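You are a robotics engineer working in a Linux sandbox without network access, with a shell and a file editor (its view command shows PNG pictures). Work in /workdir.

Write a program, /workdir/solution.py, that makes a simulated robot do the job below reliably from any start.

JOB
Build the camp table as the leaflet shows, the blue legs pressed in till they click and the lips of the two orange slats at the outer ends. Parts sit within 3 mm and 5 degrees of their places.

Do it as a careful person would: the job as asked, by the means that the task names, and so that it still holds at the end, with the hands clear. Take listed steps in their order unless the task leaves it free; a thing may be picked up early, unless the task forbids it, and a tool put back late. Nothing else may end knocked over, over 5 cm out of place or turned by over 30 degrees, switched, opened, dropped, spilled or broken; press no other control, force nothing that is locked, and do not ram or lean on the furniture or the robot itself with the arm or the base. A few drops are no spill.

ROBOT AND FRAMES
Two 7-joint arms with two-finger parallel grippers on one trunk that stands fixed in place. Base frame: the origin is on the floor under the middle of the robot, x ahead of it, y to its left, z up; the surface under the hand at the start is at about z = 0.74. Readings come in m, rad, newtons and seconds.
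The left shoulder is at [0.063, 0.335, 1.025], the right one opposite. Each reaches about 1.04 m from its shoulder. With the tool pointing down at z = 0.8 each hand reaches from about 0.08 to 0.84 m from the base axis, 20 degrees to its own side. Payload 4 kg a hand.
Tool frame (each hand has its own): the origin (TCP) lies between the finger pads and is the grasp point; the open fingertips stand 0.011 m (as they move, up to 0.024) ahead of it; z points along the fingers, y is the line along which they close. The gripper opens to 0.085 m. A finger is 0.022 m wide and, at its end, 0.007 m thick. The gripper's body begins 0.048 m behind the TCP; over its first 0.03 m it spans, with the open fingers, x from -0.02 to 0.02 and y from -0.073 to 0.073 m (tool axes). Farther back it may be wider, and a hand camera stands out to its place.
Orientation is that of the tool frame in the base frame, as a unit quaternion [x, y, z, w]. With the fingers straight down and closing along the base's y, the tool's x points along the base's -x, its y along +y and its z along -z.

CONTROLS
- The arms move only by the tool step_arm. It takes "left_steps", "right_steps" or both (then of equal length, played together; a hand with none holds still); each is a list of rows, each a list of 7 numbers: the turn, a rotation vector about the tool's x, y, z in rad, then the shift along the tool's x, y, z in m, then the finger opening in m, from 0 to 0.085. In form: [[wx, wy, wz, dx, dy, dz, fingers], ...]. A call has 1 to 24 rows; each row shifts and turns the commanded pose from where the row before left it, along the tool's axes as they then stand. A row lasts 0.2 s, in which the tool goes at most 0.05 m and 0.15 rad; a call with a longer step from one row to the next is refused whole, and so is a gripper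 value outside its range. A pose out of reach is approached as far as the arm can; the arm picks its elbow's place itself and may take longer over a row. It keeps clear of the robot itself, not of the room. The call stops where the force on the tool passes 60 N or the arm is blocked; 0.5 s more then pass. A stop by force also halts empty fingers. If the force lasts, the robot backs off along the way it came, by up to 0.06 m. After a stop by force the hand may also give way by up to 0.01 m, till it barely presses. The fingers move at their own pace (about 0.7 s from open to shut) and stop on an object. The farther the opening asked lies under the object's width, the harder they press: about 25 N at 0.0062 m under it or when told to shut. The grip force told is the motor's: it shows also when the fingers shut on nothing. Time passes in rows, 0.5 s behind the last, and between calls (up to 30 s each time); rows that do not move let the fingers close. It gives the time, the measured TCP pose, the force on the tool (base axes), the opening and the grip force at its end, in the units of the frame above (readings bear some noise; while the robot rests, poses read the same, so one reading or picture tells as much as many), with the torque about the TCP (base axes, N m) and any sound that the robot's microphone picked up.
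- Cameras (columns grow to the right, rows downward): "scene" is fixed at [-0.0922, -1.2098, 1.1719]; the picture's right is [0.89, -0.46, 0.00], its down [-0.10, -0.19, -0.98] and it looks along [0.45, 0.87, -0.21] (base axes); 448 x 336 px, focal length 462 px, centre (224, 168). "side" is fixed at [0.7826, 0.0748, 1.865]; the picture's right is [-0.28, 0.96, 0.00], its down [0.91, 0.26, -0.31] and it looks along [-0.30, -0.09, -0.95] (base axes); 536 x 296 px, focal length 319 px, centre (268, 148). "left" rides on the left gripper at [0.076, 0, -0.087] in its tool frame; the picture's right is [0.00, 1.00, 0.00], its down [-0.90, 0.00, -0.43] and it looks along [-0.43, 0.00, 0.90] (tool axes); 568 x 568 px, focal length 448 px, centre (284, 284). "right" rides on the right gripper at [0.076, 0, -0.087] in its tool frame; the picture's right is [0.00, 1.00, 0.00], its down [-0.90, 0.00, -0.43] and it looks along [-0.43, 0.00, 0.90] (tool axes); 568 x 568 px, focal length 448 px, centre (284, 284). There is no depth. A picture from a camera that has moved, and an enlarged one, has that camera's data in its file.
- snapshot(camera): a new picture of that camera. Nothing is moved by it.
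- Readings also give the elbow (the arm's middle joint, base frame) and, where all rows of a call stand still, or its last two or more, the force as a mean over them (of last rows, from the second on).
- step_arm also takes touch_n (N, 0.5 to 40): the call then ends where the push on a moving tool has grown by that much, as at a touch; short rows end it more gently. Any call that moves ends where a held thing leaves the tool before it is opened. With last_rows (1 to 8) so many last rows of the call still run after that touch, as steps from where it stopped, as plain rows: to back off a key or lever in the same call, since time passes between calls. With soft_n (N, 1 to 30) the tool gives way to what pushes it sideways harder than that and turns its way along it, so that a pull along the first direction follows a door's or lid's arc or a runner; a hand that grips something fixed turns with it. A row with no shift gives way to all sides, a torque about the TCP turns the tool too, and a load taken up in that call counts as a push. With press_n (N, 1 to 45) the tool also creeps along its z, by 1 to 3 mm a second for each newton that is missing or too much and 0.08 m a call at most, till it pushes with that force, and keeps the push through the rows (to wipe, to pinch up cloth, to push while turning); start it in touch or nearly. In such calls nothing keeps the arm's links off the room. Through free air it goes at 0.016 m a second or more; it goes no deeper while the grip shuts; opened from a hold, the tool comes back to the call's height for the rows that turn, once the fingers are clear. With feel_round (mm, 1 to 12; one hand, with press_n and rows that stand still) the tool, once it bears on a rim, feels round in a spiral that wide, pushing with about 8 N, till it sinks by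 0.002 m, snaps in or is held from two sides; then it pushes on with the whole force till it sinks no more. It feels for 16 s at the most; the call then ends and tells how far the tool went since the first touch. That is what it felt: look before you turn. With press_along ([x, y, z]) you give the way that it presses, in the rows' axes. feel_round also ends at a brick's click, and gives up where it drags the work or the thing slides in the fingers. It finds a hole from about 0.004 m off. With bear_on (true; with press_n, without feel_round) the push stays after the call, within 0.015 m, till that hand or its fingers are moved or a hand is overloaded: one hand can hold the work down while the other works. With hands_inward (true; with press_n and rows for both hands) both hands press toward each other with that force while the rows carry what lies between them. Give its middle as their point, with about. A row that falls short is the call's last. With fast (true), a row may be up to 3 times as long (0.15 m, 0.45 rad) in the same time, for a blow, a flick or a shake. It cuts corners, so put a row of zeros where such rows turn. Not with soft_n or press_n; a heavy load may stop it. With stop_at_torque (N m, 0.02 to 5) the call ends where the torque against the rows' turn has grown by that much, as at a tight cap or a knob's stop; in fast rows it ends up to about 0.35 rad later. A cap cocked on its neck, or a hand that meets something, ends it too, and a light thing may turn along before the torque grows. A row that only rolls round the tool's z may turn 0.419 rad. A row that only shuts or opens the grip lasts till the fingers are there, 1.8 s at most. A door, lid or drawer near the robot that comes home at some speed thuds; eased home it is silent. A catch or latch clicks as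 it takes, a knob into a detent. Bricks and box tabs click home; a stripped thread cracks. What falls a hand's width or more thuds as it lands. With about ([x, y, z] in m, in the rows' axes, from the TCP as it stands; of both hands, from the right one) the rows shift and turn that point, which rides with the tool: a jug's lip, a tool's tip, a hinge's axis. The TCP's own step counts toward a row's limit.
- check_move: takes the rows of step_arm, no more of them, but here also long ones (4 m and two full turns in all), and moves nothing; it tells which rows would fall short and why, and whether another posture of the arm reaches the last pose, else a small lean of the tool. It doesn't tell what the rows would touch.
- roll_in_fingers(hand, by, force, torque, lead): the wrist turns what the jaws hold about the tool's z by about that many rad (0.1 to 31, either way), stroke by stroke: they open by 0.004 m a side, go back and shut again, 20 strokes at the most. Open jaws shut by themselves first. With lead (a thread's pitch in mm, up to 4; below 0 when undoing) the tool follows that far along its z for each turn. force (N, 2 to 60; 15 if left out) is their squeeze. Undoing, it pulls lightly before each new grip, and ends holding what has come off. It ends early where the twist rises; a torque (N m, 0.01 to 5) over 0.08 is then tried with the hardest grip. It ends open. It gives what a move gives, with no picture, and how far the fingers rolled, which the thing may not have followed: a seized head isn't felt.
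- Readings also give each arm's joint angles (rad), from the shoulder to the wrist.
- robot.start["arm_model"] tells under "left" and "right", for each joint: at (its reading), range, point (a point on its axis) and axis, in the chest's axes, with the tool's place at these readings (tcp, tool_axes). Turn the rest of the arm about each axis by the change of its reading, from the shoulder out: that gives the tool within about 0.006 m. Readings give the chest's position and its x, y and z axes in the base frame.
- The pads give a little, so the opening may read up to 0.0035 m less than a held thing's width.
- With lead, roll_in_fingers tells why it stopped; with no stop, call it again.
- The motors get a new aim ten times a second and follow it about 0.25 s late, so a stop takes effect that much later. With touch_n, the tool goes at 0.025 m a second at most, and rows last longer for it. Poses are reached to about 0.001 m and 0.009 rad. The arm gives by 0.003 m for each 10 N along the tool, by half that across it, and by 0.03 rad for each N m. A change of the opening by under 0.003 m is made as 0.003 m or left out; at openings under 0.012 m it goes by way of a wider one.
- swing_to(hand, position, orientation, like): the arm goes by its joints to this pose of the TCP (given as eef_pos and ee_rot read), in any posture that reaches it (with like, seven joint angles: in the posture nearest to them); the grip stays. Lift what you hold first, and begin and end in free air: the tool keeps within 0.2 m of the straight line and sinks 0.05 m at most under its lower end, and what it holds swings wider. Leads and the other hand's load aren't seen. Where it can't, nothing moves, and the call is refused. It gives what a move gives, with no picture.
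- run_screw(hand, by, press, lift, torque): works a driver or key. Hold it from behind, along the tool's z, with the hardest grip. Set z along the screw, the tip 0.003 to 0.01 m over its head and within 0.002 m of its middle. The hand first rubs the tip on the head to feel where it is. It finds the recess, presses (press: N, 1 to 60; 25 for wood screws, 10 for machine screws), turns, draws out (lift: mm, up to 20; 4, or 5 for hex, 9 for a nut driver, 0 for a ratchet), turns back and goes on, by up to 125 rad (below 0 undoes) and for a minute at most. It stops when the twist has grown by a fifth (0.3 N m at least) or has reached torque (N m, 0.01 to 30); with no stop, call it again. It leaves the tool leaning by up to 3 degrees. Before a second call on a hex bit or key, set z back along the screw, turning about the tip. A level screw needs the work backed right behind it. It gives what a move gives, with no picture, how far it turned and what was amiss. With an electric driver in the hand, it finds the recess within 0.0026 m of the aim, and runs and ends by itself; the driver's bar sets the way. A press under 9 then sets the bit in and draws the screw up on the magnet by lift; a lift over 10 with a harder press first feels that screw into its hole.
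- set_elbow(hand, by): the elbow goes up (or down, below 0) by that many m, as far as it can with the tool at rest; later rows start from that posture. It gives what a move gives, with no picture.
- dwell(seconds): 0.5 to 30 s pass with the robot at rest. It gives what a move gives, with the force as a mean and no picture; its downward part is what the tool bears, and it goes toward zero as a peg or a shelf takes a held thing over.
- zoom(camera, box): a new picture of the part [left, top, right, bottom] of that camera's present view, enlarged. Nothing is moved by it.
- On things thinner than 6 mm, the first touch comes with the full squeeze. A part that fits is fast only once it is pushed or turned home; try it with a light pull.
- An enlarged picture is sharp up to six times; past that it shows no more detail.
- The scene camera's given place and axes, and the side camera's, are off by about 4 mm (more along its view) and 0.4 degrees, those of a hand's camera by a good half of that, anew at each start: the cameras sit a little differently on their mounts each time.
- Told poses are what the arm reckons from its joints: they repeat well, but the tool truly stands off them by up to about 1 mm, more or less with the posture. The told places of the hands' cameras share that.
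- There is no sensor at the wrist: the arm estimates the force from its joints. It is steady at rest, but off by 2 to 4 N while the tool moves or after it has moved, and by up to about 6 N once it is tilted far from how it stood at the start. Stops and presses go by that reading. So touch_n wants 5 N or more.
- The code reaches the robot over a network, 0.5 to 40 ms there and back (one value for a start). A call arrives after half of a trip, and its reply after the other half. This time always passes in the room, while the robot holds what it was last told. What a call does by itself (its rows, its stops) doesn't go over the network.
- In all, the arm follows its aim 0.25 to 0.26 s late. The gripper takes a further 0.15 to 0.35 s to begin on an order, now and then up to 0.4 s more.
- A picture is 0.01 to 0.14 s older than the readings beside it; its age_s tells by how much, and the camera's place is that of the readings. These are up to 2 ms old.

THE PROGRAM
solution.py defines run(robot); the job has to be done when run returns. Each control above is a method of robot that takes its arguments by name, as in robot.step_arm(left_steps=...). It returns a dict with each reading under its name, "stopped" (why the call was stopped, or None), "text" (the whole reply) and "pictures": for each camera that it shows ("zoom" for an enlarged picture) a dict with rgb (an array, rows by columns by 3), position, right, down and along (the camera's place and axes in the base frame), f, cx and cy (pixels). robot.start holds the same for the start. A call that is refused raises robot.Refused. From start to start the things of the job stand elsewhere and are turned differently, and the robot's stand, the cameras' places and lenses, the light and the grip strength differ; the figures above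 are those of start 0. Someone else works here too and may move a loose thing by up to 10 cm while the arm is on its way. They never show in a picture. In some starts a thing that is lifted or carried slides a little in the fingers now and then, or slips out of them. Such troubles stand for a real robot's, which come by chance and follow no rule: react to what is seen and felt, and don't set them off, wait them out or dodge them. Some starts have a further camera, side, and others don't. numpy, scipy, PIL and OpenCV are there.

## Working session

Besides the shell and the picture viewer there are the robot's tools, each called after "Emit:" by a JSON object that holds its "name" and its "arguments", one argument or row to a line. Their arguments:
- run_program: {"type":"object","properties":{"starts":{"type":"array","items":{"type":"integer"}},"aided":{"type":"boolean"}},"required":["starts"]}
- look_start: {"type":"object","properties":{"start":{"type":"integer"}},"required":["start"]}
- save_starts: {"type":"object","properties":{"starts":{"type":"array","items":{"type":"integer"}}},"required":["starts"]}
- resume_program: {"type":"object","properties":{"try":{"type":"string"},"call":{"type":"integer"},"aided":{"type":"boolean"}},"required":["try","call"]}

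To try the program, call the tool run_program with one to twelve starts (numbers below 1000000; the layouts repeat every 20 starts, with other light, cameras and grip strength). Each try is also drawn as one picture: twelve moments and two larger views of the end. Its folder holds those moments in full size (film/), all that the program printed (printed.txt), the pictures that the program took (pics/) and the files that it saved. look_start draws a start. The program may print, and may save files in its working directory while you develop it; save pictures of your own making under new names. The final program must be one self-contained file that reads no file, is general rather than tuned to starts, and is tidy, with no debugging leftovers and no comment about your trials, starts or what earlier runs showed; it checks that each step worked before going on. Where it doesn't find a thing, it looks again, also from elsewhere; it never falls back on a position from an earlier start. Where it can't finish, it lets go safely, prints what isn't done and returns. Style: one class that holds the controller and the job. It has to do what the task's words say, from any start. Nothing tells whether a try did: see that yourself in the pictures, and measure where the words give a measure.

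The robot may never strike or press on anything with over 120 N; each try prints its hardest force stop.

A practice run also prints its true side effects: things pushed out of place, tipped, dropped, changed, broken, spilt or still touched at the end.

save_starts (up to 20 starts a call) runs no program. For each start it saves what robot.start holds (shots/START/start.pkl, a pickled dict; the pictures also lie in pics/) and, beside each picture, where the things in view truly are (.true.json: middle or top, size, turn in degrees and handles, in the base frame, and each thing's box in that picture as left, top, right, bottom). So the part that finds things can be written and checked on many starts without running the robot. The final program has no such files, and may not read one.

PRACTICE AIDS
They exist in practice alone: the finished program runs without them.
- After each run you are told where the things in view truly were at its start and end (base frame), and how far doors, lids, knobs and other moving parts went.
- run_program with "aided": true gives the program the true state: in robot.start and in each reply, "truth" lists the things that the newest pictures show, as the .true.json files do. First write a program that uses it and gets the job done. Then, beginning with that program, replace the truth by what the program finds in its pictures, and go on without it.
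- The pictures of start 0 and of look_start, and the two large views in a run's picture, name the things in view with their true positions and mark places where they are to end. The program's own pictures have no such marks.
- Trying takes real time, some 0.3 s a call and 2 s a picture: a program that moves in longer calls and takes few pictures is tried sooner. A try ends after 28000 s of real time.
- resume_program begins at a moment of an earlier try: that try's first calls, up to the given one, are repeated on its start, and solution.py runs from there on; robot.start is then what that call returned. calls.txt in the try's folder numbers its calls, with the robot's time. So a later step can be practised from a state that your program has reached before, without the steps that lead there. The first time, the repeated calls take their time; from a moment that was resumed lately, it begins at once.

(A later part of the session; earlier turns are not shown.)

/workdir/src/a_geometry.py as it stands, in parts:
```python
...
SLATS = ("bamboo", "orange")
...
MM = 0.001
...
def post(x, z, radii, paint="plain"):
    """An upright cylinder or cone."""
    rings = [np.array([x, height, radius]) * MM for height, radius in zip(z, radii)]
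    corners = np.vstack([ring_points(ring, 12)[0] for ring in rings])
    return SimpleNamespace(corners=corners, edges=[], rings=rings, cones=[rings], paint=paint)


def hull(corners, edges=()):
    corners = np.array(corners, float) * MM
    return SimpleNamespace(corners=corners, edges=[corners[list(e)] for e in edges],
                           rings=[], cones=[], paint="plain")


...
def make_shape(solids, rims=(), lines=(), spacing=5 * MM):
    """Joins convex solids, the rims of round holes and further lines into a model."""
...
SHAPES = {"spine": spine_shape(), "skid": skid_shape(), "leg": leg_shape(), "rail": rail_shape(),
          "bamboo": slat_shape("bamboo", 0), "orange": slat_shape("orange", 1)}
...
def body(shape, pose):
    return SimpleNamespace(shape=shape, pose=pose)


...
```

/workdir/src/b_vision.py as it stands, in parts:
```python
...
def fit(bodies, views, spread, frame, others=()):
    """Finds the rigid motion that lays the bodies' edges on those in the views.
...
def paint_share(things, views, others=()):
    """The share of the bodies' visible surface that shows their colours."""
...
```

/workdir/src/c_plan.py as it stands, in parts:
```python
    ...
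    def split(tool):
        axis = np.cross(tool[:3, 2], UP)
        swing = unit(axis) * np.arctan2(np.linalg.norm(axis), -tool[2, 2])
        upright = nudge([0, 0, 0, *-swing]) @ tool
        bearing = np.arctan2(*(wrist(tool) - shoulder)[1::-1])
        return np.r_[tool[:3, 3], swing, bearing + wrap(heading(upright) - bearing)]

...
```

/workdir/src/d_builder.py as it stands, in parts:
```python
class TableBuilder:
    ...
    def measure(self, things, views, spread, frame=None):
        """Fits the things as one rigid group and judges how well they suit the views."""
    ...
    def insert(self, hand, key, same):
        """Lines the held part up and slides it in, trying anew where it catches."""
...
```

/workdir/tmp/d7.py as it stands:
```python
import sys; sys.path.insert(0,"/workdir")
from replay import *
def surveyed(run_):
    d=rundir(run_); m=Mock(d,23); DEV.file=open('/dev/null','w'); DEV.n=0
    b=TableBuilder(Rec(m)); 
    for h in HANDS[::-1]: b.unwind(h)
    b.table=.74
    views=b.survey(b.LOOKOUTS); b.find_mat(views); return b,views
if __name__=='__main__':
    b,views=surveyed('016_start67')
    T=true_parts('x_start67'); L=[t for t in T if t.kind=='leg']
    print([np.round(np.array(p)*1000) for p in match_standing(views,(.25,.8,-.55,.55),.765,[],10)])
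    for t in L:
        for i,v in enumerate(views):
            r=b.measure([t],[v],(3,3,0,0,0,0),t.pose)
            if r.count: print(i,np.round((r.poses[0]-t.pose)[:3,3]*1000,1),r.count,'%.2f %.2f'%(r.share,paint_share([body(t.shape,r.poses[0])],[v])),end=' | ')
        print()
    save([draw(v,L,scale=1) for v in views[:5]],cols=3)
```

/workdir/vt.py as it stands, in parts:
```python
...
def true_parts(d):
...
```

```bash
cd /workdir
ls runs | tr '\n' ' '; cat > tmp/d9.py <<'E'
import sys; sys.path.insert(0,"/workdir"); sys.path.insert(0,"/workdir/tmp")
from d7 import *
sk=SHAPES['skid']
M=make_shape([hull(post(s*70,(-12,12),(12,12)).corners/MM) for s in(-1,1)],[(s*70,12,8.5) for s in(-1,1)])
for run_ in sys.argv[1:]:
    b,views=surveyed(run_); T=true_parts('x_start'+run_.split('start')[1]); out=[]
    for t in T:
        if t.kind in SLATS:
            o=[paint_share([body(SHAPES[k],t.pose)],views) for k in SLATS]; out.append('%s %.2f/%.2f'%(t.kind[0],*o))
        if t.kind=='skid' and t.tilt<3:
            r=b.measure([t],views,(3,3,2,1,1,1)); p=r.poses[0]
            out.append('skid %.2f'%fit([body(M,p)],views,(.7,.7,.7,0,0,0),p).share)
    print(run_,' '.join(out))
E
python tmp/d9.py 016_start61 016_start62 016_start64 016_start66 016_start67 015_start60 015_start65
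```

```text
002_start0 003_start0 004_start0 005_start20 005_start21 005_start22 005_start23 005_start24 005_start25 005_start26 005_start27 005_start28 005_start29 006_start16 007_start16 008_start16 009_start16 010_start42 010_start43 010_start45 010_start50 010_start53 010_start57 010_start58 010_start59 011_start60 012_start60 013_start60 014_start60 014_start65 015_start60 015_start65 016_start61 016_start62 016_start64 016_start66 016_start67 016_start68 016_start61 b 0.98/0.26 b 0.98/0.32 b 0.99/0.08 b 1.00/0.11 b 0.94/0.10 skid 0.68 o 0.39/0.60 o 0.00/1.00
016_start62 b 0.98/0.12 b 1.00/0.10 b 0.89/0.47 b 0.86/0.43 b 0.90/0.54 skid 0.77 o 0.17/0.84 o 0.64/0.47
016_start64 b 0.99/0.10 b 0.99/0.04 b 0.98/0.29 b 0.94/0.41 b 0.91/0.41 skid 0.64 o 0.02/0.98 o 0.16/0.90
016_start66 b 0.99/0.01 b 0.95/0.05 b 1.00/0.06 b 0.97/0.12 b 1.00/0.18 o 0.00/1.00 o 0.00/0.98
016_start67 b 0.97/0.12 b 0.99/0.16 b 0.93/0.06 b 0.92/0.08 b 0.91/0.23 skid 0.53 o 0.04/0.94 o 0.19/0.75
015_start60 b 0.98/0.21 b 0.97/0.21 b 0.86/0.38 b 0.83/0.34 b 0.81/0.35 o 0.11/0.89 o 0.24/0.74
015_start65 b 0.99/0.27 b 0.99/0.22 b 1.00/0.00 b 0.97/0.00 b 0.86/0.00 skid 0.49 o 0.18/0.79 o 0.05/0.94
```

```bash
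cd /workdir && ls && wc -l src/*.py && cat src/a_geometry.py
```

```text
dev.py
devtail.py
dry.py
lg.sh
mk.sh
mont.py
ov.py
pic.py
pics
replay.py
runs
shots
solution.py
src
start0
t1.py
t2.py
t3.py
t_base.py
tmp
truth.py
vt.py
  294 src/a_geometry.py
  342 src/b_vision.py
  174 src/c_plan.py
  993 src/d_builder.py
 1803 total
"""Builds the camp table with two arms, guided by the two hand cameras.

Every part is a small 3-D model whose edges are fitted to the pictures. Poses
are 4 x 4 matrices in the base frame; lengths are in metres.
"""
import itertools
from functools import lru_cache
from types import SimpleNamespace

import cv2
import numpy as np
from scipy import ndimage
from scipy.spatial import ConvexHull
from scipy.spatial.transform import Rotation

HANDS = ("left", "right")
SLATS = ("bamboo", "orange")
UP = np.array([0.0, 0.0, 1.0])
DEG = np.pi / 180
MM = 0.001

# Measures of the kit.
SKID_AT = 0.105          # skid from the spine's middle
SOCKET_AT = 0.070        # socket from the skid's middle
PEG_PITCH = 0.042
LEG_FOOT = -0.008        # a clicked leg's foot over the skid's axis
RAIL_OVER_FOOT = 0.089   # a seated rail's axis over the leg's foot
SLAT_OVER_RAIL = 0.015
MAT_THICKNESS = 0.015
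RACK_HEIGHT = 0.008      # a stored slat's underside over the mat
CUP_HEIGHT = 0.010       # a stored leg's foot over the mat


# ---------------------------------------------------------------- poses

def first(items):
    return items[0]


def shift(x=0.0, y=0.0, z=0.0):
    pose = np.eye(4)
    pose[:3, 3] = x, y, z
    return pose


def turn(axis, angle):
    pose = np.eye(4)
    pose[:3, :3] = Rotation.from_euler(axis, angle).as_matrix()
    return pose


def nudge(delta):
    """The pose of a shift and a rotation vector."""
    pose = shift(*delta[:3])
    pose[:3, :3] = Rotation.from_rotvec(delta[3:]).as_matrix()
    return pose


def inverse(pose):
    return np.linalg.inv(pose)


def apply(pose, points):
    return points @ pose[:3, :3].T + pose[:3, 3]


def moved(pose, offset):
    return shift(*offset) @ pose


def unit(vectors):
    return vectors / (np.linalg.norm(vectors, axis=-1, keepdims=True) + 1e-12)


def wrap(angle, period=2 * np.pi):
    return (angle + period / 2) % period - period / 2


def heading(pose):
    return np.arctan2(pose[1, 0], pose[0, 0])


def distance(a, b):
    return np.linalg.norm(a[:3, 3] - b[:3, 3])


def angle_between(a, b):
    return Rotation.from_matrix(a[:3, :3].T @ b[:3, :3]).magnitude()


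def level(pose):
    """The upright frame with the same place and heading."""
    return shift(*pose[:3, 3]) @ turn("z", heading(pose))


def pointing_down(place, yaw, lean=0.0):
    """A tool pose with its camera toward yaw, the fingers leaning that way."""
    return shift(*place) @ turn("z", yaw) @ turn("y", -lean) @ turn("x", np.pi)


# ---------------------------------------------------------------- shapes

def block(x, y, z, paint="plain"):
    """A box, from its (low, high) ranges or half sizes."""
    spans = [np.sort(s) if np.ndim(s) else (-s, s) for s in (x, y, z)]
    corners = np.array(list(itertools.product(*spans))) * MM
    edges = [(a, b) for a, b in itertools.combinations(corners, 2) if np.sum(a != b) == 1]
    return SimpleNamespace(corners=corners, edges=edges, rings=[], cones=[], paint=paint)


def post(x, z, radii, paint="plain"):
    """An upright cylinder or cone."""
    rings = [np.array([x, height, radius]) * MM for height, radius in zip(z, radii)]
    corners = np.vstack([ring_points(ring, 12)[0] for ring in rings])
    return SimpleNamespace(corners=corners, edges=[], rings=rings, cones=[rings], paint=paint)


def hull(corners, edges=()):
    corners = np.array(corners, float) * MM
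    return SimpleNamespace(corners=corners, edges=[corners[list(e)] for e in edges],
                           rings=[], cones=[], paint="plain")


def ring_points(ring, count):
    x, z, radius = ring
    a = (np.arange(count) + 0.5) * 2 * np.pi / count
    zero = np.zeros(count)
    return (np.c_[x + radius * np.cos(a), radius * np.sin(a), zero + z],
            np.c_[-np.sin(a), np.cos(a), zero])


def line_points(a, b, spacing=1.5 * MM, most=40):
    count = int(np.clip(np.linalg.norm(b - a) / spacing, 3, most))
    along = (np.arange(count)[:, None] + 0.5) / count
    return a + along * (b - a), np.tile(unit(b - a), (count, 1))


def skin_points(surface, spacing):
    """Points spread over a convex hull's triangles."""
    points = []
    for a, b, c in surface.points[surface.simplices]:
        n = int(max(np.linalg.norm(d) for d in (a - b, b - c, c - a)) / spacing) + 1
        points += [(i * a + j * b + (n - i - j) * c) / n
                   for i in range(n + 1) for j in range(n + 1 - i)]
    points = np.array(points)
    return points[np.unique(np.round(points / (0.6 * spacing)), axis=0, return_index=True)[1]]


def make_shape(solids, rims=(), lines=(), spacing=5 * MM):
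    """Joins convex solids, the rims of round holes and further lines into a model."""
    hulls = [ConvexHull(s.corners) for s in solids]
    rings = [r for s in solids for r in s.rings] + [np.array(r) * MM for r in rims]
    edges = [e for s in solids for e in s.edges] + [np.array(e) * MM for e in lines]
    samples = [line_points(a, b) for a, b in edges]
    samples += [ring_points(r, int(np.clip(r[2] / (0.25 * MM), 10, 32))) for r in rings]
    samples = samples or [(np.zeros((0, 3)), np.zeros((0, 3)))]
    skins = [skin_points(h, spacing) for h in hulls]
    corners = np.vstack([s.corners for s in solids])
    return SimpleNamespace(
        planes=[np.unique(np.round(h.equations, 6), axis=0) for h in hulls],
        points=np.vstack([p for p, _ in samples]), tangents=np.vstack([t for _, t in samples]),
        cones=[c for s in solids for c in s.cones], corners=corners,
        solids=[s.corners for s in solids],
        skin=np.vstack(skins + [corners]), radius=np.linalg.norm(corners, axis=1).max(),
        paint=np.concatenate([[s.paint] * len(k) for s, k in zip(solids, skins)]))


def spine_shape():
    solids = [block(24.6, 21.6, 11.6)]
    for side in (-1, 1):
        solids += [block((side * 24.6, side * 94), 8.8, 8.8),
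                   block((side * 94, side * 114.5), 6, 6)]
    return make_shape(solids)


def skid_shape():
    solids, rims, mouth = [block(14, 11, 12)], [], []
    for side in (-1, 1):
        solids += [block((side * 14, side * 62), 8.8, (-11.8, 9.8)),
                   post(side * 70, (-12, 12), (12, 12))]
        rims.append((side * 70, 12, 8.5))
        square = [(x, side * 11, z) for x, z in ((-7.5, -7.5), (7.5, -7.5), (7.5, 7.5), (-7.5, 7.5))]
        mouth += [(square[i - 1], square[i]) for i in range(4)]
    return make_shape(solids, rims, mouth)


def leg_shape():
    return make_shape([post(0, (0, 74), (7, 7), "blue"), post(0, (74, 80), (7.5, 7.5)),
                       post(0, (80, 92), (5, 5)), post(0, (92, 97), (5, 2.8))])


def rail_shape():
    solids = [block(146, 9, 9)]
    for x in range(-126, 127, 42):
        solids += [post(x, (9, 16.5), (4.1, 4.1)), post(x, (16.5, 21), (4.1, 2.2))]
    return make_shape(solids, [(x, z, 5.4) for x in (-105, 105) for z in (-9, 9)])


def slat_shape(paint, lip):
    solids = [block(95, 19, 6, paint)] + [block(95, (14, 19), (6, 15), paint)] * lip
    return make_shape(solids, [(x, z, 4.6) for x in (-70, 70) for z in (-6, 6)])


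def fingertip(opening):
    """How far the fingertips stand ahead of the TCP."""
    return np.sqrt(0.05715 ** 2 - (opening / 2 - 0.0049) ** 2) - 0.0327


def pads(opening_mm):
    """The two pads with their rounded ends, and those of their edges that show well."""
    h, t = opening_mm / 2, fingertip(opening_mm * MM) / MM
    w, r, rear, end = 10.9, 4.9, t - 37.5, t - 0.2
    corner = [(w - r + r * np.cos(a), end - r + r * np.sin(a)) for a in (0, 0.6, 1.1, np.pi / 2)]
    section = [(side * x, z) for side in (-1, 1) for x, z in [(w, rear)] + corner]
    solids, lines = [], []
    for side in (-1, 1):
        face, rubber, back = side * h, side * (h + 1.5), side * (h + 6.6)
        solids.append(hull([(x, y, z) for x, z in section for y in (face, back)]))
        lines += [((x, y, rear), (x, y, end - r))
                  for x, y in ((-w, face), (w, face), (w, rubber), (w, back))]
        lines += [((r - w, face, end), (w - r, face, end)), ((-w, face, rear), (w, face, rear))]
        lines += [((x, face, z), (x, back, z)) for x, z in ((w, rear), corner[1])]
    return solids, lines


def fingers(opening_mm):
    h, t = opening_mm / 2, fingertip(opening_mm * MM) / MM
    sections = [(11, [(h + 6, t - 4), (h + 13.2, t - 7), (h + 13.2, t - 24), (h + 6, t - 24)]),
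                (11, [(h + 6, t - 24), (h + 13.2, t - 24), (h + 20, t - 40), (h + 6, t - 40)]),
                (14, [(h, t - 37), (h + 19, t - 32), (h + 30, t - 47), (h + 2, t - 66)]),
                (20, [(h + 1, t - 52), (h + 26, t - 42), (62 + h / 4, -70), (62 + h / 4, -97),
                      (min(h + 1, 20), -97)])]
    return pads(opening_mm)[0] + [
        hull([(x, side * y, z) for x in (-half_width, half_width) for y, z in section])
        for side in (-1, 1) for half_width, section in sections]


def pads_shape(opening_mm):
    solids, lines = pads(opening_mm)
    return make_shape(solids, lines=lines)


@lru_cache(maxsize=None)
def fingers_shape(opening_mm):
    return make_shape(fingers(opening_mm), spacing=50 * MM)


@lru_cache(maxsize=None)
def hand_shape(opening_mm):
    """The gripper with its camera and wrist, in the tool's frame."""
    return make_shape(fingers(opening_mm) + [
        block(20, 40, (-100, -48)), block((-55, 40), 38, (-125, -85)),
        block((40, 98), 14, (-122, -85)), block((-40, 78), 46, (-180, -125)),
        block(44, 44, (-310, -180))], spacing=7 * MM)


SHAPES = {"spine": spine_shape(), "skid": skid_shape(), "leg": leg_shape(), "rail": rail_shape(),
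          "bamboo": slat_shape("bamboo", 0), "orange": slat_shape("orange", 1)}
LEAFLET = make_shape(
    [hull([(x, y, z) for y in (-210, 210) for x, z in ((0, 4), (150, 266), (192, 0))],
          [(0, 1), (3, 4), (0, 3), (1, 4)])], spacing=40 * MM)
RACK = make_shape([block(53, 24, (0, 8))], spacing=40 * MM)
CUP = make_shape([block(28, 22, (0, 10)), post(0, (10, 28), (12, 12))], spacing=40 * MM)
SITE = make_shape([block(148, 82, (-12, 12))], spacing=20 * MM)


def body(shape, pose):
    return SimpleNamespace(shape=shape, pose=pose)


def solids_of(thing):
    """The planes of a body's convex solids, and where each solid's planes begin."""
    groups = thing.shape.planes
    return np.vstack(groups) @ inverse(thing.pose), np.cumsum([0] + [len(g) for g in groups[:-1]])


def gap(points, solids):
    """A lower bound of the distance from the points to the solids."""
    planes, starts = solids
    depth = points @ planes[:, :3].T + planes[:, 3]
    return np.maximum.reduceat(depth, starts, axis=1).min()


def hidden(points, eye, solids):
    """Which points the solids hide from the eye."""
    planes, starts = solids
    here = points @ planes[:, :3].T + planes[:, 3] + 0.3 * MM
    there = planes[:, :3] @ eye + planes[:, 3] + 0.3 * MM
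    cross = here / (here - there + 1e-12)
    enter = np.where(here > 0, np.where(there > 0, 2.0, cross), 0.0)
    leave = np.where((here <= 0) & (there > 0), cross, 1.0)
    return (np.maximum.reduceat(enter, starts, axis=1)
            < np.minimum.reduceat(leave, starts, axis=1)).any(axis=1)
```

```bash
cd /workdir && cat src/b_vision.py
```

```text
# ---------------------------------------------------------------- pictures

def blurred(image, sigma):
    return cv2.GaussianBlur(image, (0, 0), sigma)


def camera_pose(picture):
    pose = shift(*picture["position"])
    axes = np.array([picture[k] for k in ("right", "down", "along")], float).T
    pose[:3, :3] = Rotation.from_matrix(axes).as_matrix()
    return pose


def ramp(values, low, high):
    return np.clip((values - low) / (high - low), 0, 1)


def find_edges(rgb):
    """The colour gradients, their noise floor, and the sharp edges as doubled angles."""
    smooth = blurred(rgb, 0.8)
    gx, gy = (cv2.Sobel(smooth, cv2.CV_32F, dx, 1 - dx, scale=1 / 8) for dx in (1, 0))
    cos, sin = (gx * gx - gy * gy).mean(axis=2), (2 * gx * gy).mean(axis=2)
    slope = np.hypot(cos, sin) ** 0.5
    floor = 1.5 * np.median(slope) + 0.012 * blurred(rgb.mean(axis=2), 3) + 0.05
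    ridge = np.maximum(slope - blurred(slope, 2.5), 0)
    strength = ridge ** 2 / (ridge ** 2 + floor ** 2) / (slope ** 2 + 1e-6)
    return np.dstack([gx, gy]), floor, np.dstack([cos * strength, sin * strength])


def find_paints(rgb):
    """How well each pixel suits each colour, with the mat taken as the white balance."""
    red, green, blue = np.moveaxis(np.log(blurred(rgb, 1.0) + 4), 2, 0)
    warmth, tint = red - blue, green - (red + blue) / 2
    mat = (warmth > -0.35) & (warmth < 0.08) & (tint > 0.05)
    glare = ramp(red, np.log(239), np.log(256))
    if mat.mean() > 0.03:
        warmth -= (1 - glare) * np.clip(np.median(warmth[mat]) + 0.10, -0.10, 0.10)
        tint -= (1 - glare) * np.clip(np.median(tint[mat]) - 0.10, -0.04, 0.04)
    warm, cold = ramp(warmth + 0.04 * glare, 0.08, 0.20), ramp(warmth, -0.15, -0.32)
    greenish = ramp(tint, 0.025, 0.065)
    orange = ramp(tint / np.maximum(warmth, 0.1), 0.14, 0.05)
    white = 0.7 * ramp(green, np.log(230), np.log(250)) * glare
    return {"plain": (1 - warm) * (1 - greenish), "mat": (1 - warm) * greenish * (1 - glare),
            "blue": cold, "warm": warm, "orange": np.maximum(warm * orange, white),
            "bamboo": np.maximum(warm * (1 - orange), white)}


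def make_view(picture, pose, cover):
    """Prepares a picture taken from the camera pose; cover is what rides in front of it."""
    rgb = np.asarray(picture["rgb"], np.float32)
    gradient, floor, edges = find_edges(rgb)
    return SimpleNamespace(
        rgb=rgb, pose=pose, eye=pose[:3, 3], f=picture["f"], cover=cover,
        centre=np.array([picture["cx"], picture["cy"]]) - 0.5, size=np.array(rgb.shape[1::-1]),
        gradient=gradient, floor=floor, edges={0: edges}, paints=find_paints(rgb))


def edge_field(view, sigma):
    """Edge strength times the doubled edge angle's cosine and sine, spread by sigma."""
    if sigma not in view.edges:
        view.edges[sigma] = blurred(view.edges[0], sigma) * max(1.0, 0.85 * sigma)
    return view.edges[sigma]


def project(view, points):
    local = (points - view.eye) @ view.pose[:3, :3]
    depth = np.maximum(local[..., 2], 1e-3)
    return local[..., :2] / depth[..., None] * view.f + view.centre, depth


def inside(view, pixels, margin=3):
    return ((pixels >= margin) & (pixels < view.size - 1 - margin)).all(axis=-1)


def sample(image, pixels):
    """Bilinear values at a two-dimensional array of pixels."""
    pixels = pixels.astype(np.float32)
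    layers = np.atleast_3d(image)
    return np.dstack([cv2.remap(np.ascontiguousarray(layers[..., i:i + 3]), pixels, None,
                                cv2.INTER_LINEAR) for i in range(0, layers.shape[2], 3)])


def edge_points(thing, eye):
    """Points and tangents of a body's edges, with the outlines of its round solids."""
    shape = thing.shape
    samples = [(shape.points, shape.tangents)]
    seen_from = apply(inverse(thing.pose), eye)
    for (x, z0, r0), (_, z1, r1) in shape.cones:
        dx, dy = seen_from[0] - x, seen_from[1]
        ratio = (r0 + (r1 - r0) * (seen_from[2] - z0) / (z1 - z0)) / (np.hypot(dx, dy) + 1e-9)
        for side in (-1, 1) if abs(ratio) < 1 else ():
            a = np.arctan2(dy, dx) + side * np.arccos(ratio)
            ends = [np.array([x + r * np.cos(a), r * np.sin(a), z]) for z, r in ((z0, r0), (z1, r1))]
            samples.append(line_points(*ends))
    return (apply(thing.pose, np.vstack([p for p, _ in samples])),
            np.vstack([t for _, t in samples]) @ thing.pose[:3, :3].T)


def in_sight(view, points, blockers):
    pixels = project(view, points)[0]
    seen = inside(view, pixels)
    for blocker in blockers:
        corners = project(view, apply(blocker.pose, blocker.shape.corners))[0]
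        behind = seen & ((pixels > corners.min(axis=0)) & (pixels < corners.max(axis=0))).all(axis=1)
        if behind.any():
            seen[behind] = ~hidden(points[behind], view.eye, solids_of(blocker))
    return seen


def outline(view, bodies, others, frame):
    """The bodies' visible edge pixels, their normals, and how they move with the frame."""
    points, tangents = map(np.vstack, zip(*(edge_points(b, view.eye) for b in bodies)))
    seen = in_sight(view, points, [*bodies, *others, *view.cover])
    seen &= np.linalg.norm(np.cross(unit(points - view.eye), tangents), axis=1) > 0.25
    points, tangents = points[seen], tangents[seen]
    pixels, depth = project(view, points)
    axes = view.pose[:3, :3].T
    lens = (view.f * axes[None, :2] - (pixels - view.centre)[:, :, None] * axes[2]) / depth[:, None, None]
    along = unit(np.einsum("nij,nj->ni", lens, tangents))
    lever = points - frame[:3, 3]
    motion = np.stack([np.broadcast_to(a, lever.shape) for a in frame[:3, :3].T]
                      + [np.cross(a, lever) for a in frame[:3, :3].T], axis=2)
    return SimpleNamespace(view=view, pixels=pixels, normals=along[:, ::-1] * (1, -1),
                           motion=lens @ motion)


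def edge_agreement(trace, deltas, sigma):
    """Summed edge strength under an outline, for each trial motion."""
    pixels = trace.pixels + (deltas @ trace.motion.reshape(-1, 6).T).reshape(len(deltas), -1, 2)
    field = cv2.remap(edge_field(trace.view, sigma), pixels.astype(np.float32), None, cv2.INTER_LINEAR)
    nx, ny = trace.normals.T
    return np.clip(field[..., 0] * (nx * nx - ny * ny) + field[..., 1] * (2 * nx * ny), 0, 1).sum(axis=1)


def edge_offsets(trace, reach):
    """How far along each normal the nearest clear edge lies, and how clear it is."""
    steps = np.arange(-reach - 0.5, reach + 0.6, 0.5)
    gradient = sample(trace.view.gradient, trace.pixels[:, None] + steps[:, None] * trace.normals[:, None])
    nx, ny = (n[:, None, None] for n in trace.normals.T)
    across = np.sqrt(((gradient[..., :3] * nx + gradient[..., 3:] * ny) ** 2).mean(axis=2))
    along = np.sqrt(((gradient[..., :3] * ny - gradient[..., 3:] * nx) ** 2).mean(axis=2))
    floor = 1.5 * sample(trace.view.floor, trace.pixels[:, None])[..., 0]
    middle, before, after = across[:, 1:-1], across[:, :-2], across[:, 2:]
    clear = np.maximum(middle - along[:, 1:-1], 0) ** 2
    clear = clear / (clear + floor ** 2) * ((middle >= before) & (middle > after))
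    offset = steps[1:-1] + 0.25 * (after - before) / np.maximum(2 * middle - before - after, 1e-6)
    best = np.argmax(clear * np.exp(-0.5 * (steps[1:-1] / reach) ** 2), axis=1)
    rows = np.arange(len(best))
    return np.clip(offset[rows, best], -reach, reach), clear[rows, best]


def fit(bodies, views, spread, frame, others=()):
    """Finds the rigid motion that lays the bodies' edges on those in the views.

    spread gives the doubt about shift (mm) and turn (degrees) along the frame's
    axes. The result has the motion, the share of edge points that found an edge,
    and their number.
    """
    spread = np.maximum(spread, 1e-3) * np.repeat([MM, DEG], 3)
    prior = np.diag(spread ** -2.0)
    random = np.random.default_rng(0)

    def motion(delta):
        return frame @ nudge(delta) @ inverse(frame)

    def traces(delta):
        placed = [body(b.shape, motion(delta) @ b.pose) for b in bodies]
        found = [outline(v, placed, others, frame @ shift(*delta[:3])) for v in views]
        return [t for t in found if len(t.pixels) >= 8]

    def across(found):
        return np.vstack([np.einsum("ni,nij->nj", t.normals, t.motion) for t in found])

    best, elite = np.zeros(6), np.zeros((1, 6))
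    found = traces(best)
    if not found:
        return SimpleNamespace(motion=np.eye(4), share=0.0, count=0)
    doubt = np.sqrt(np.mean((across(found) * spread) ** 2) * 6)
    levels = [s for s in (6, 4, 2.5, 1.5) if s < 0.45 * doubt] + [1.0, 0.7]
    for index, sigma in enumerate(levels):
        slopes = across(found)
        scatter = np.linalg.inv(prior * 2 + slopes.T @ slopes / len(slopes) / (0.7 * sigma) ** 2)
        for repeat in range(2):
            if index == repeat == 0:
                trials = random.normal(size=(1500, 6)) * spread
            else:
                trials = (elite[random.integers(len(elite), size=300)]
                          + random.normal(size=(300, 6)) @ np.linalg.cholesky(scatter).T)
            trials = np.vstack([elite, trials])
            score = sum(edge_agreement(t, trials - best, sigma) for t in found) / len(slopes)
            score -= 0.002 * ((trials / spread) ** 2).sum(axis=1)
            elite = trials[np.argsort(-score)[:max(6, 24 - 6 * index)]]
        best = elite[0]
        found = traces(best) or found
    for reach in (2.5, 2.0, 1.5):
        slopes = across(found)
        offset, clear = map(np.concatenate, zip(*(edge_offsets(t, reach) for t in found)))
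        step = np.zeros(6)
        for _ in range(4):
            weight = 0.5 * clear / (1 + ((offset - slopes @ step) / 0.7) ** 2)
            step = np.linalg.solve(prior + (slopes.T * weight) @ slopes,
                                   (slopes.T * weight) @ offset - prior @ best)
        share = np.mean(clear * np.exp(-0.5 * (offset - slopes @ step) ** 2))
        best = best + step
        found = traces(best) or found
    return SimpleNamespace(motion=motion(best), share=share, count=len(slopes))


def paint_share(things, views, others=()):
    """The share of the bodies' visible surface that shows their colours."""
    values = []
    for thing, view in itertools.product(things, views):
        shape = thing.shape
        skin, paints = shape.skin[:len(shape.paint):2], shape.paint[::2]
        seen = in_sight(view, apply(thing.pose, skin), [*things, *others, *view.cover])
        within = skin * (0.97, 0.7, 0.8)
        if "blue" in paints:
            within = skin * (0.4, 0.4, 1)
            seen &= (skin[:, 2] > 0.025) & (paints == "blue")
        for paint in set(paints[seen]):
            pixels = project(view, apply(thing.pose, within[seen & (paints == paint)]))[0]
            values.append(sample(view.paints[paint], pixels[:, None]).ravel())
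    return float(np.concatenate(values).mean()) if values else 0.0


# ---------------------------------------------------------------- searching

CELL = 3 * MM


def uncovered(view, blockers):
    """A mask of the pixels that neither the fingers nor the blockers take up."""
    mask = np.ones(view.size[::-1], np.uint8)
    for thing in [*view.cover, *blockers]:
        for corners in thing.shape.solids:
            pixels, depth = project(view, apply(thing.pose, corners))
            if depth.min() > 0.01:
                cv2.fillConvexPoly(mask, cv2.convexHull(np.round(pixels).astype(np.int32)), 0)
    return cv2.erode(mask, np.ones((5, 5), np.uint8)).astype(np.float32)


def make_chart(views, area, height, blockers=()):
    """Paints and edges of all views, laid on the level plane at that height.

    area is (x0, x1, y0, y1); rows run along y and columns along x.
    """
    size = [int((high - low) / CELL) for low, high in (area[:2], area[2:])]
    x, y = np.meshgrid(*(low + (np.arange(2 * n) - 0.5) * CELL / 2 for low, n in zip(area[::2], size)))
    total, layers = 1e-3, {}
    for view in views:
        pixels = project(view, np.dstack([x, y, np.full_like(x, height)]))[0].astype(np.float32)
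        weight = sample(uncovered(view, blockers), pixels)[..., 0] * inside(view, pixels)
        rgb = cv2.remap(view.rgb, pixels, None, cv2.INTER_LINEAR, borderMode=cv2.BORDER_REFLECT)
        cos, sin = np.moveaxis(find_edges(rgb)[2], 2, 0)
        values = {name: sample(paint, pixels)[..., 0] for name, paint in view.paints.items()}
        for name, value in {**values, "cos": cos, "sin": sin}.items():
            layers[name] = layers.get(name, 0) + value * weight
        total = total + weight
    layers = {name: cv2.resize((layer / total).astype(np.float32), size, interpolation=cv2.INTER_AREA)
              for name, layer in layers.items()}
    return SimpleNamespace(layers=layers, origin=np.array(area[::2]))


def stencil(boxes, rings=(), around=8, contrast=1.0):
    """Sample points (mm) of a plan view: weights for the paint, and edges with directions."""
    boxes = np.array(boxes, float)
    low, high = boxes[:, ::2].min(axis=0) - around, boxes[:, 1::2].max(axis=0) + around
    grid = np.stack(np.meshgrid(*map(np.arange, low, high + 1, (2, 2))), axis=2).reshape(-1, 2)
    outside = np.maximum(boxes[:, ::2] - grid[:, None], grid[:, None] - boxes[:, 1::2]).max(axis=2).min(axis=1)
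    within, beside = outside < -1, (outside > 2) & (outside <= around)
    samples = [ring_points((x, 0, radius), 24) for x, radius in rings]
    for x0, x1, y0, y1 in boxes:
        corners = np.array([(x0, y0, 0), (x1, y0, 0), (x1, y1, 0), (x0, y1, 0)])
        samples += [line_points(corners[i - 1], corners[i], 1.0, 60) for i in range(4)]
    tangents = np.vstack([t for _, t in samples])
    return SimpleNamespace(
        area=grid * MM, weights=within / within.sum() - contrast * beside / beside.sum(),
        edge=np.vstack([p for p, _ in samples])[:, :2] * MM,
        normals=np.arctan2(tangents[:, 0], -tangents[:, 1]))


SLAT_STENCIL = stencil([(-95, 95, -19, 19)], [(-70, 4.6), (70, 4.6)], contrast=0.3)
STENCILS = {
    "spine": (stencil([(-114, -25, -9, 9), (-25, 25, -19, 19), (25, 114, -9, 9)]), "plain"),
    "skid": (stencil([(-82, 82, -10, 10)], [(-70, 8.5), (70, 8.5)], around=12), "plain"),
    "rail": (stencil([(-146, 146, -9, 9)], around=12), "plain"),
    "leg": (stencil([(-37, 37, -7, 7)]), "blue"),
    "bamboo": (SLAT_STENCIL, "warm"), "orange": (SLAT_STENCIL, "warm"),
    "leaflet": (stencil([(0, 30, -210, 210)], around=14, contrast=1.5), "plain")}


def splat(points, weights, yaw):
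    half = int(np.linalg.norm(points, axis=1).max() / CELL) + 1
    cells = np.round(points @ turn("z", yaw)[:2, :2].T / CELL).astype(int) + half
    kernel = np.zeros((2 * half + 1, 2 * half + 1), np.float32)
    np.add.at(kernel, (cells[:, 1], cells[:, 0]), weights)
    return kernel


def peaks(score, count, least):
    rows, columns = np.nonzero((score == ndimage.maximum_filter(score, 9)) & (score > least))
    order = np.argsort(-score[rows, columns])[:count]
    return zip(rows[order], columns[order])


def match(chart, kind, count, yaws=np.arange(-90, 90, 3) * DEG):
    """The likeliest (x, y, yaw) of a lying thing of that kind."""
    shape, paint = STENCILS[kind]
    layers = [chart.layers[paint]] + [blurred(chart.layers[k], 0.7) for k in ("cos", "sin")]
    scores = []
    for yaw in yaws:
        doubled = 2 * (shape.normals + yaw)
        kernels = [splat(shape.area, shape.weights, yaw)]
        kernels += [splat(shape.edge, 4 * f(doubled) / len(doubled), yaw) for f in (np.cos, np.sin)]
        scores.append(sum(cv2.filter2D(layer, -1, kernel, borderType=cv2.BORDER_CONSTANT)
                          for layer, kernel in zip(layers, kernels)))
    best, score = np.argmax(scores, axis=0), np.max(scores, axis=0)
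    return [(*(chart.origin + CELL * np.array([column, row])), yaws[best[row, column]])
            for row, column in peaks(score, count, 0.5)]


def match_standing(views, area, foot, blockers, count):
    """The likeliest (x, y) of upright legs whose feet are at that height."""
    x, y = np.meshgrid(np.arange(*area[:2], CELL), np.arange(*area[2:], CELL))
    total, votes = 0.0, 0.5
    for view in views:
        mask = uncovered(view, blockers)
        for height in np.arange(0.03, 0.095, 0.01):
            pixels = project(view, np.dstack([x, y, np.full_like(x, foot + height)]))[0]
            shown = view.paints["plain"] * 0.5 + view.paints["blue"] * (height < 0.074)
            total = total + sample(shown * mask, pixels)[..., 0]
            votes = votes + sample(mask, pixels)[..., 0]
    score = blurred(total / votes, 1.0)
    return [(x[cell], y[cell]) for cell in peaks(score, count, 0.45)]


def share_within(points, thing):
    """The share of the points that lie in a body's bounding box."""
    local, corners = apply(inverse(thing.pose), points), thing.shape.corners
    return ((local > corners.min(axis=0) - 3 * MM) & (local < corners.max(axis=0) + 3 * MM)).all(axis=1).mean()
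```

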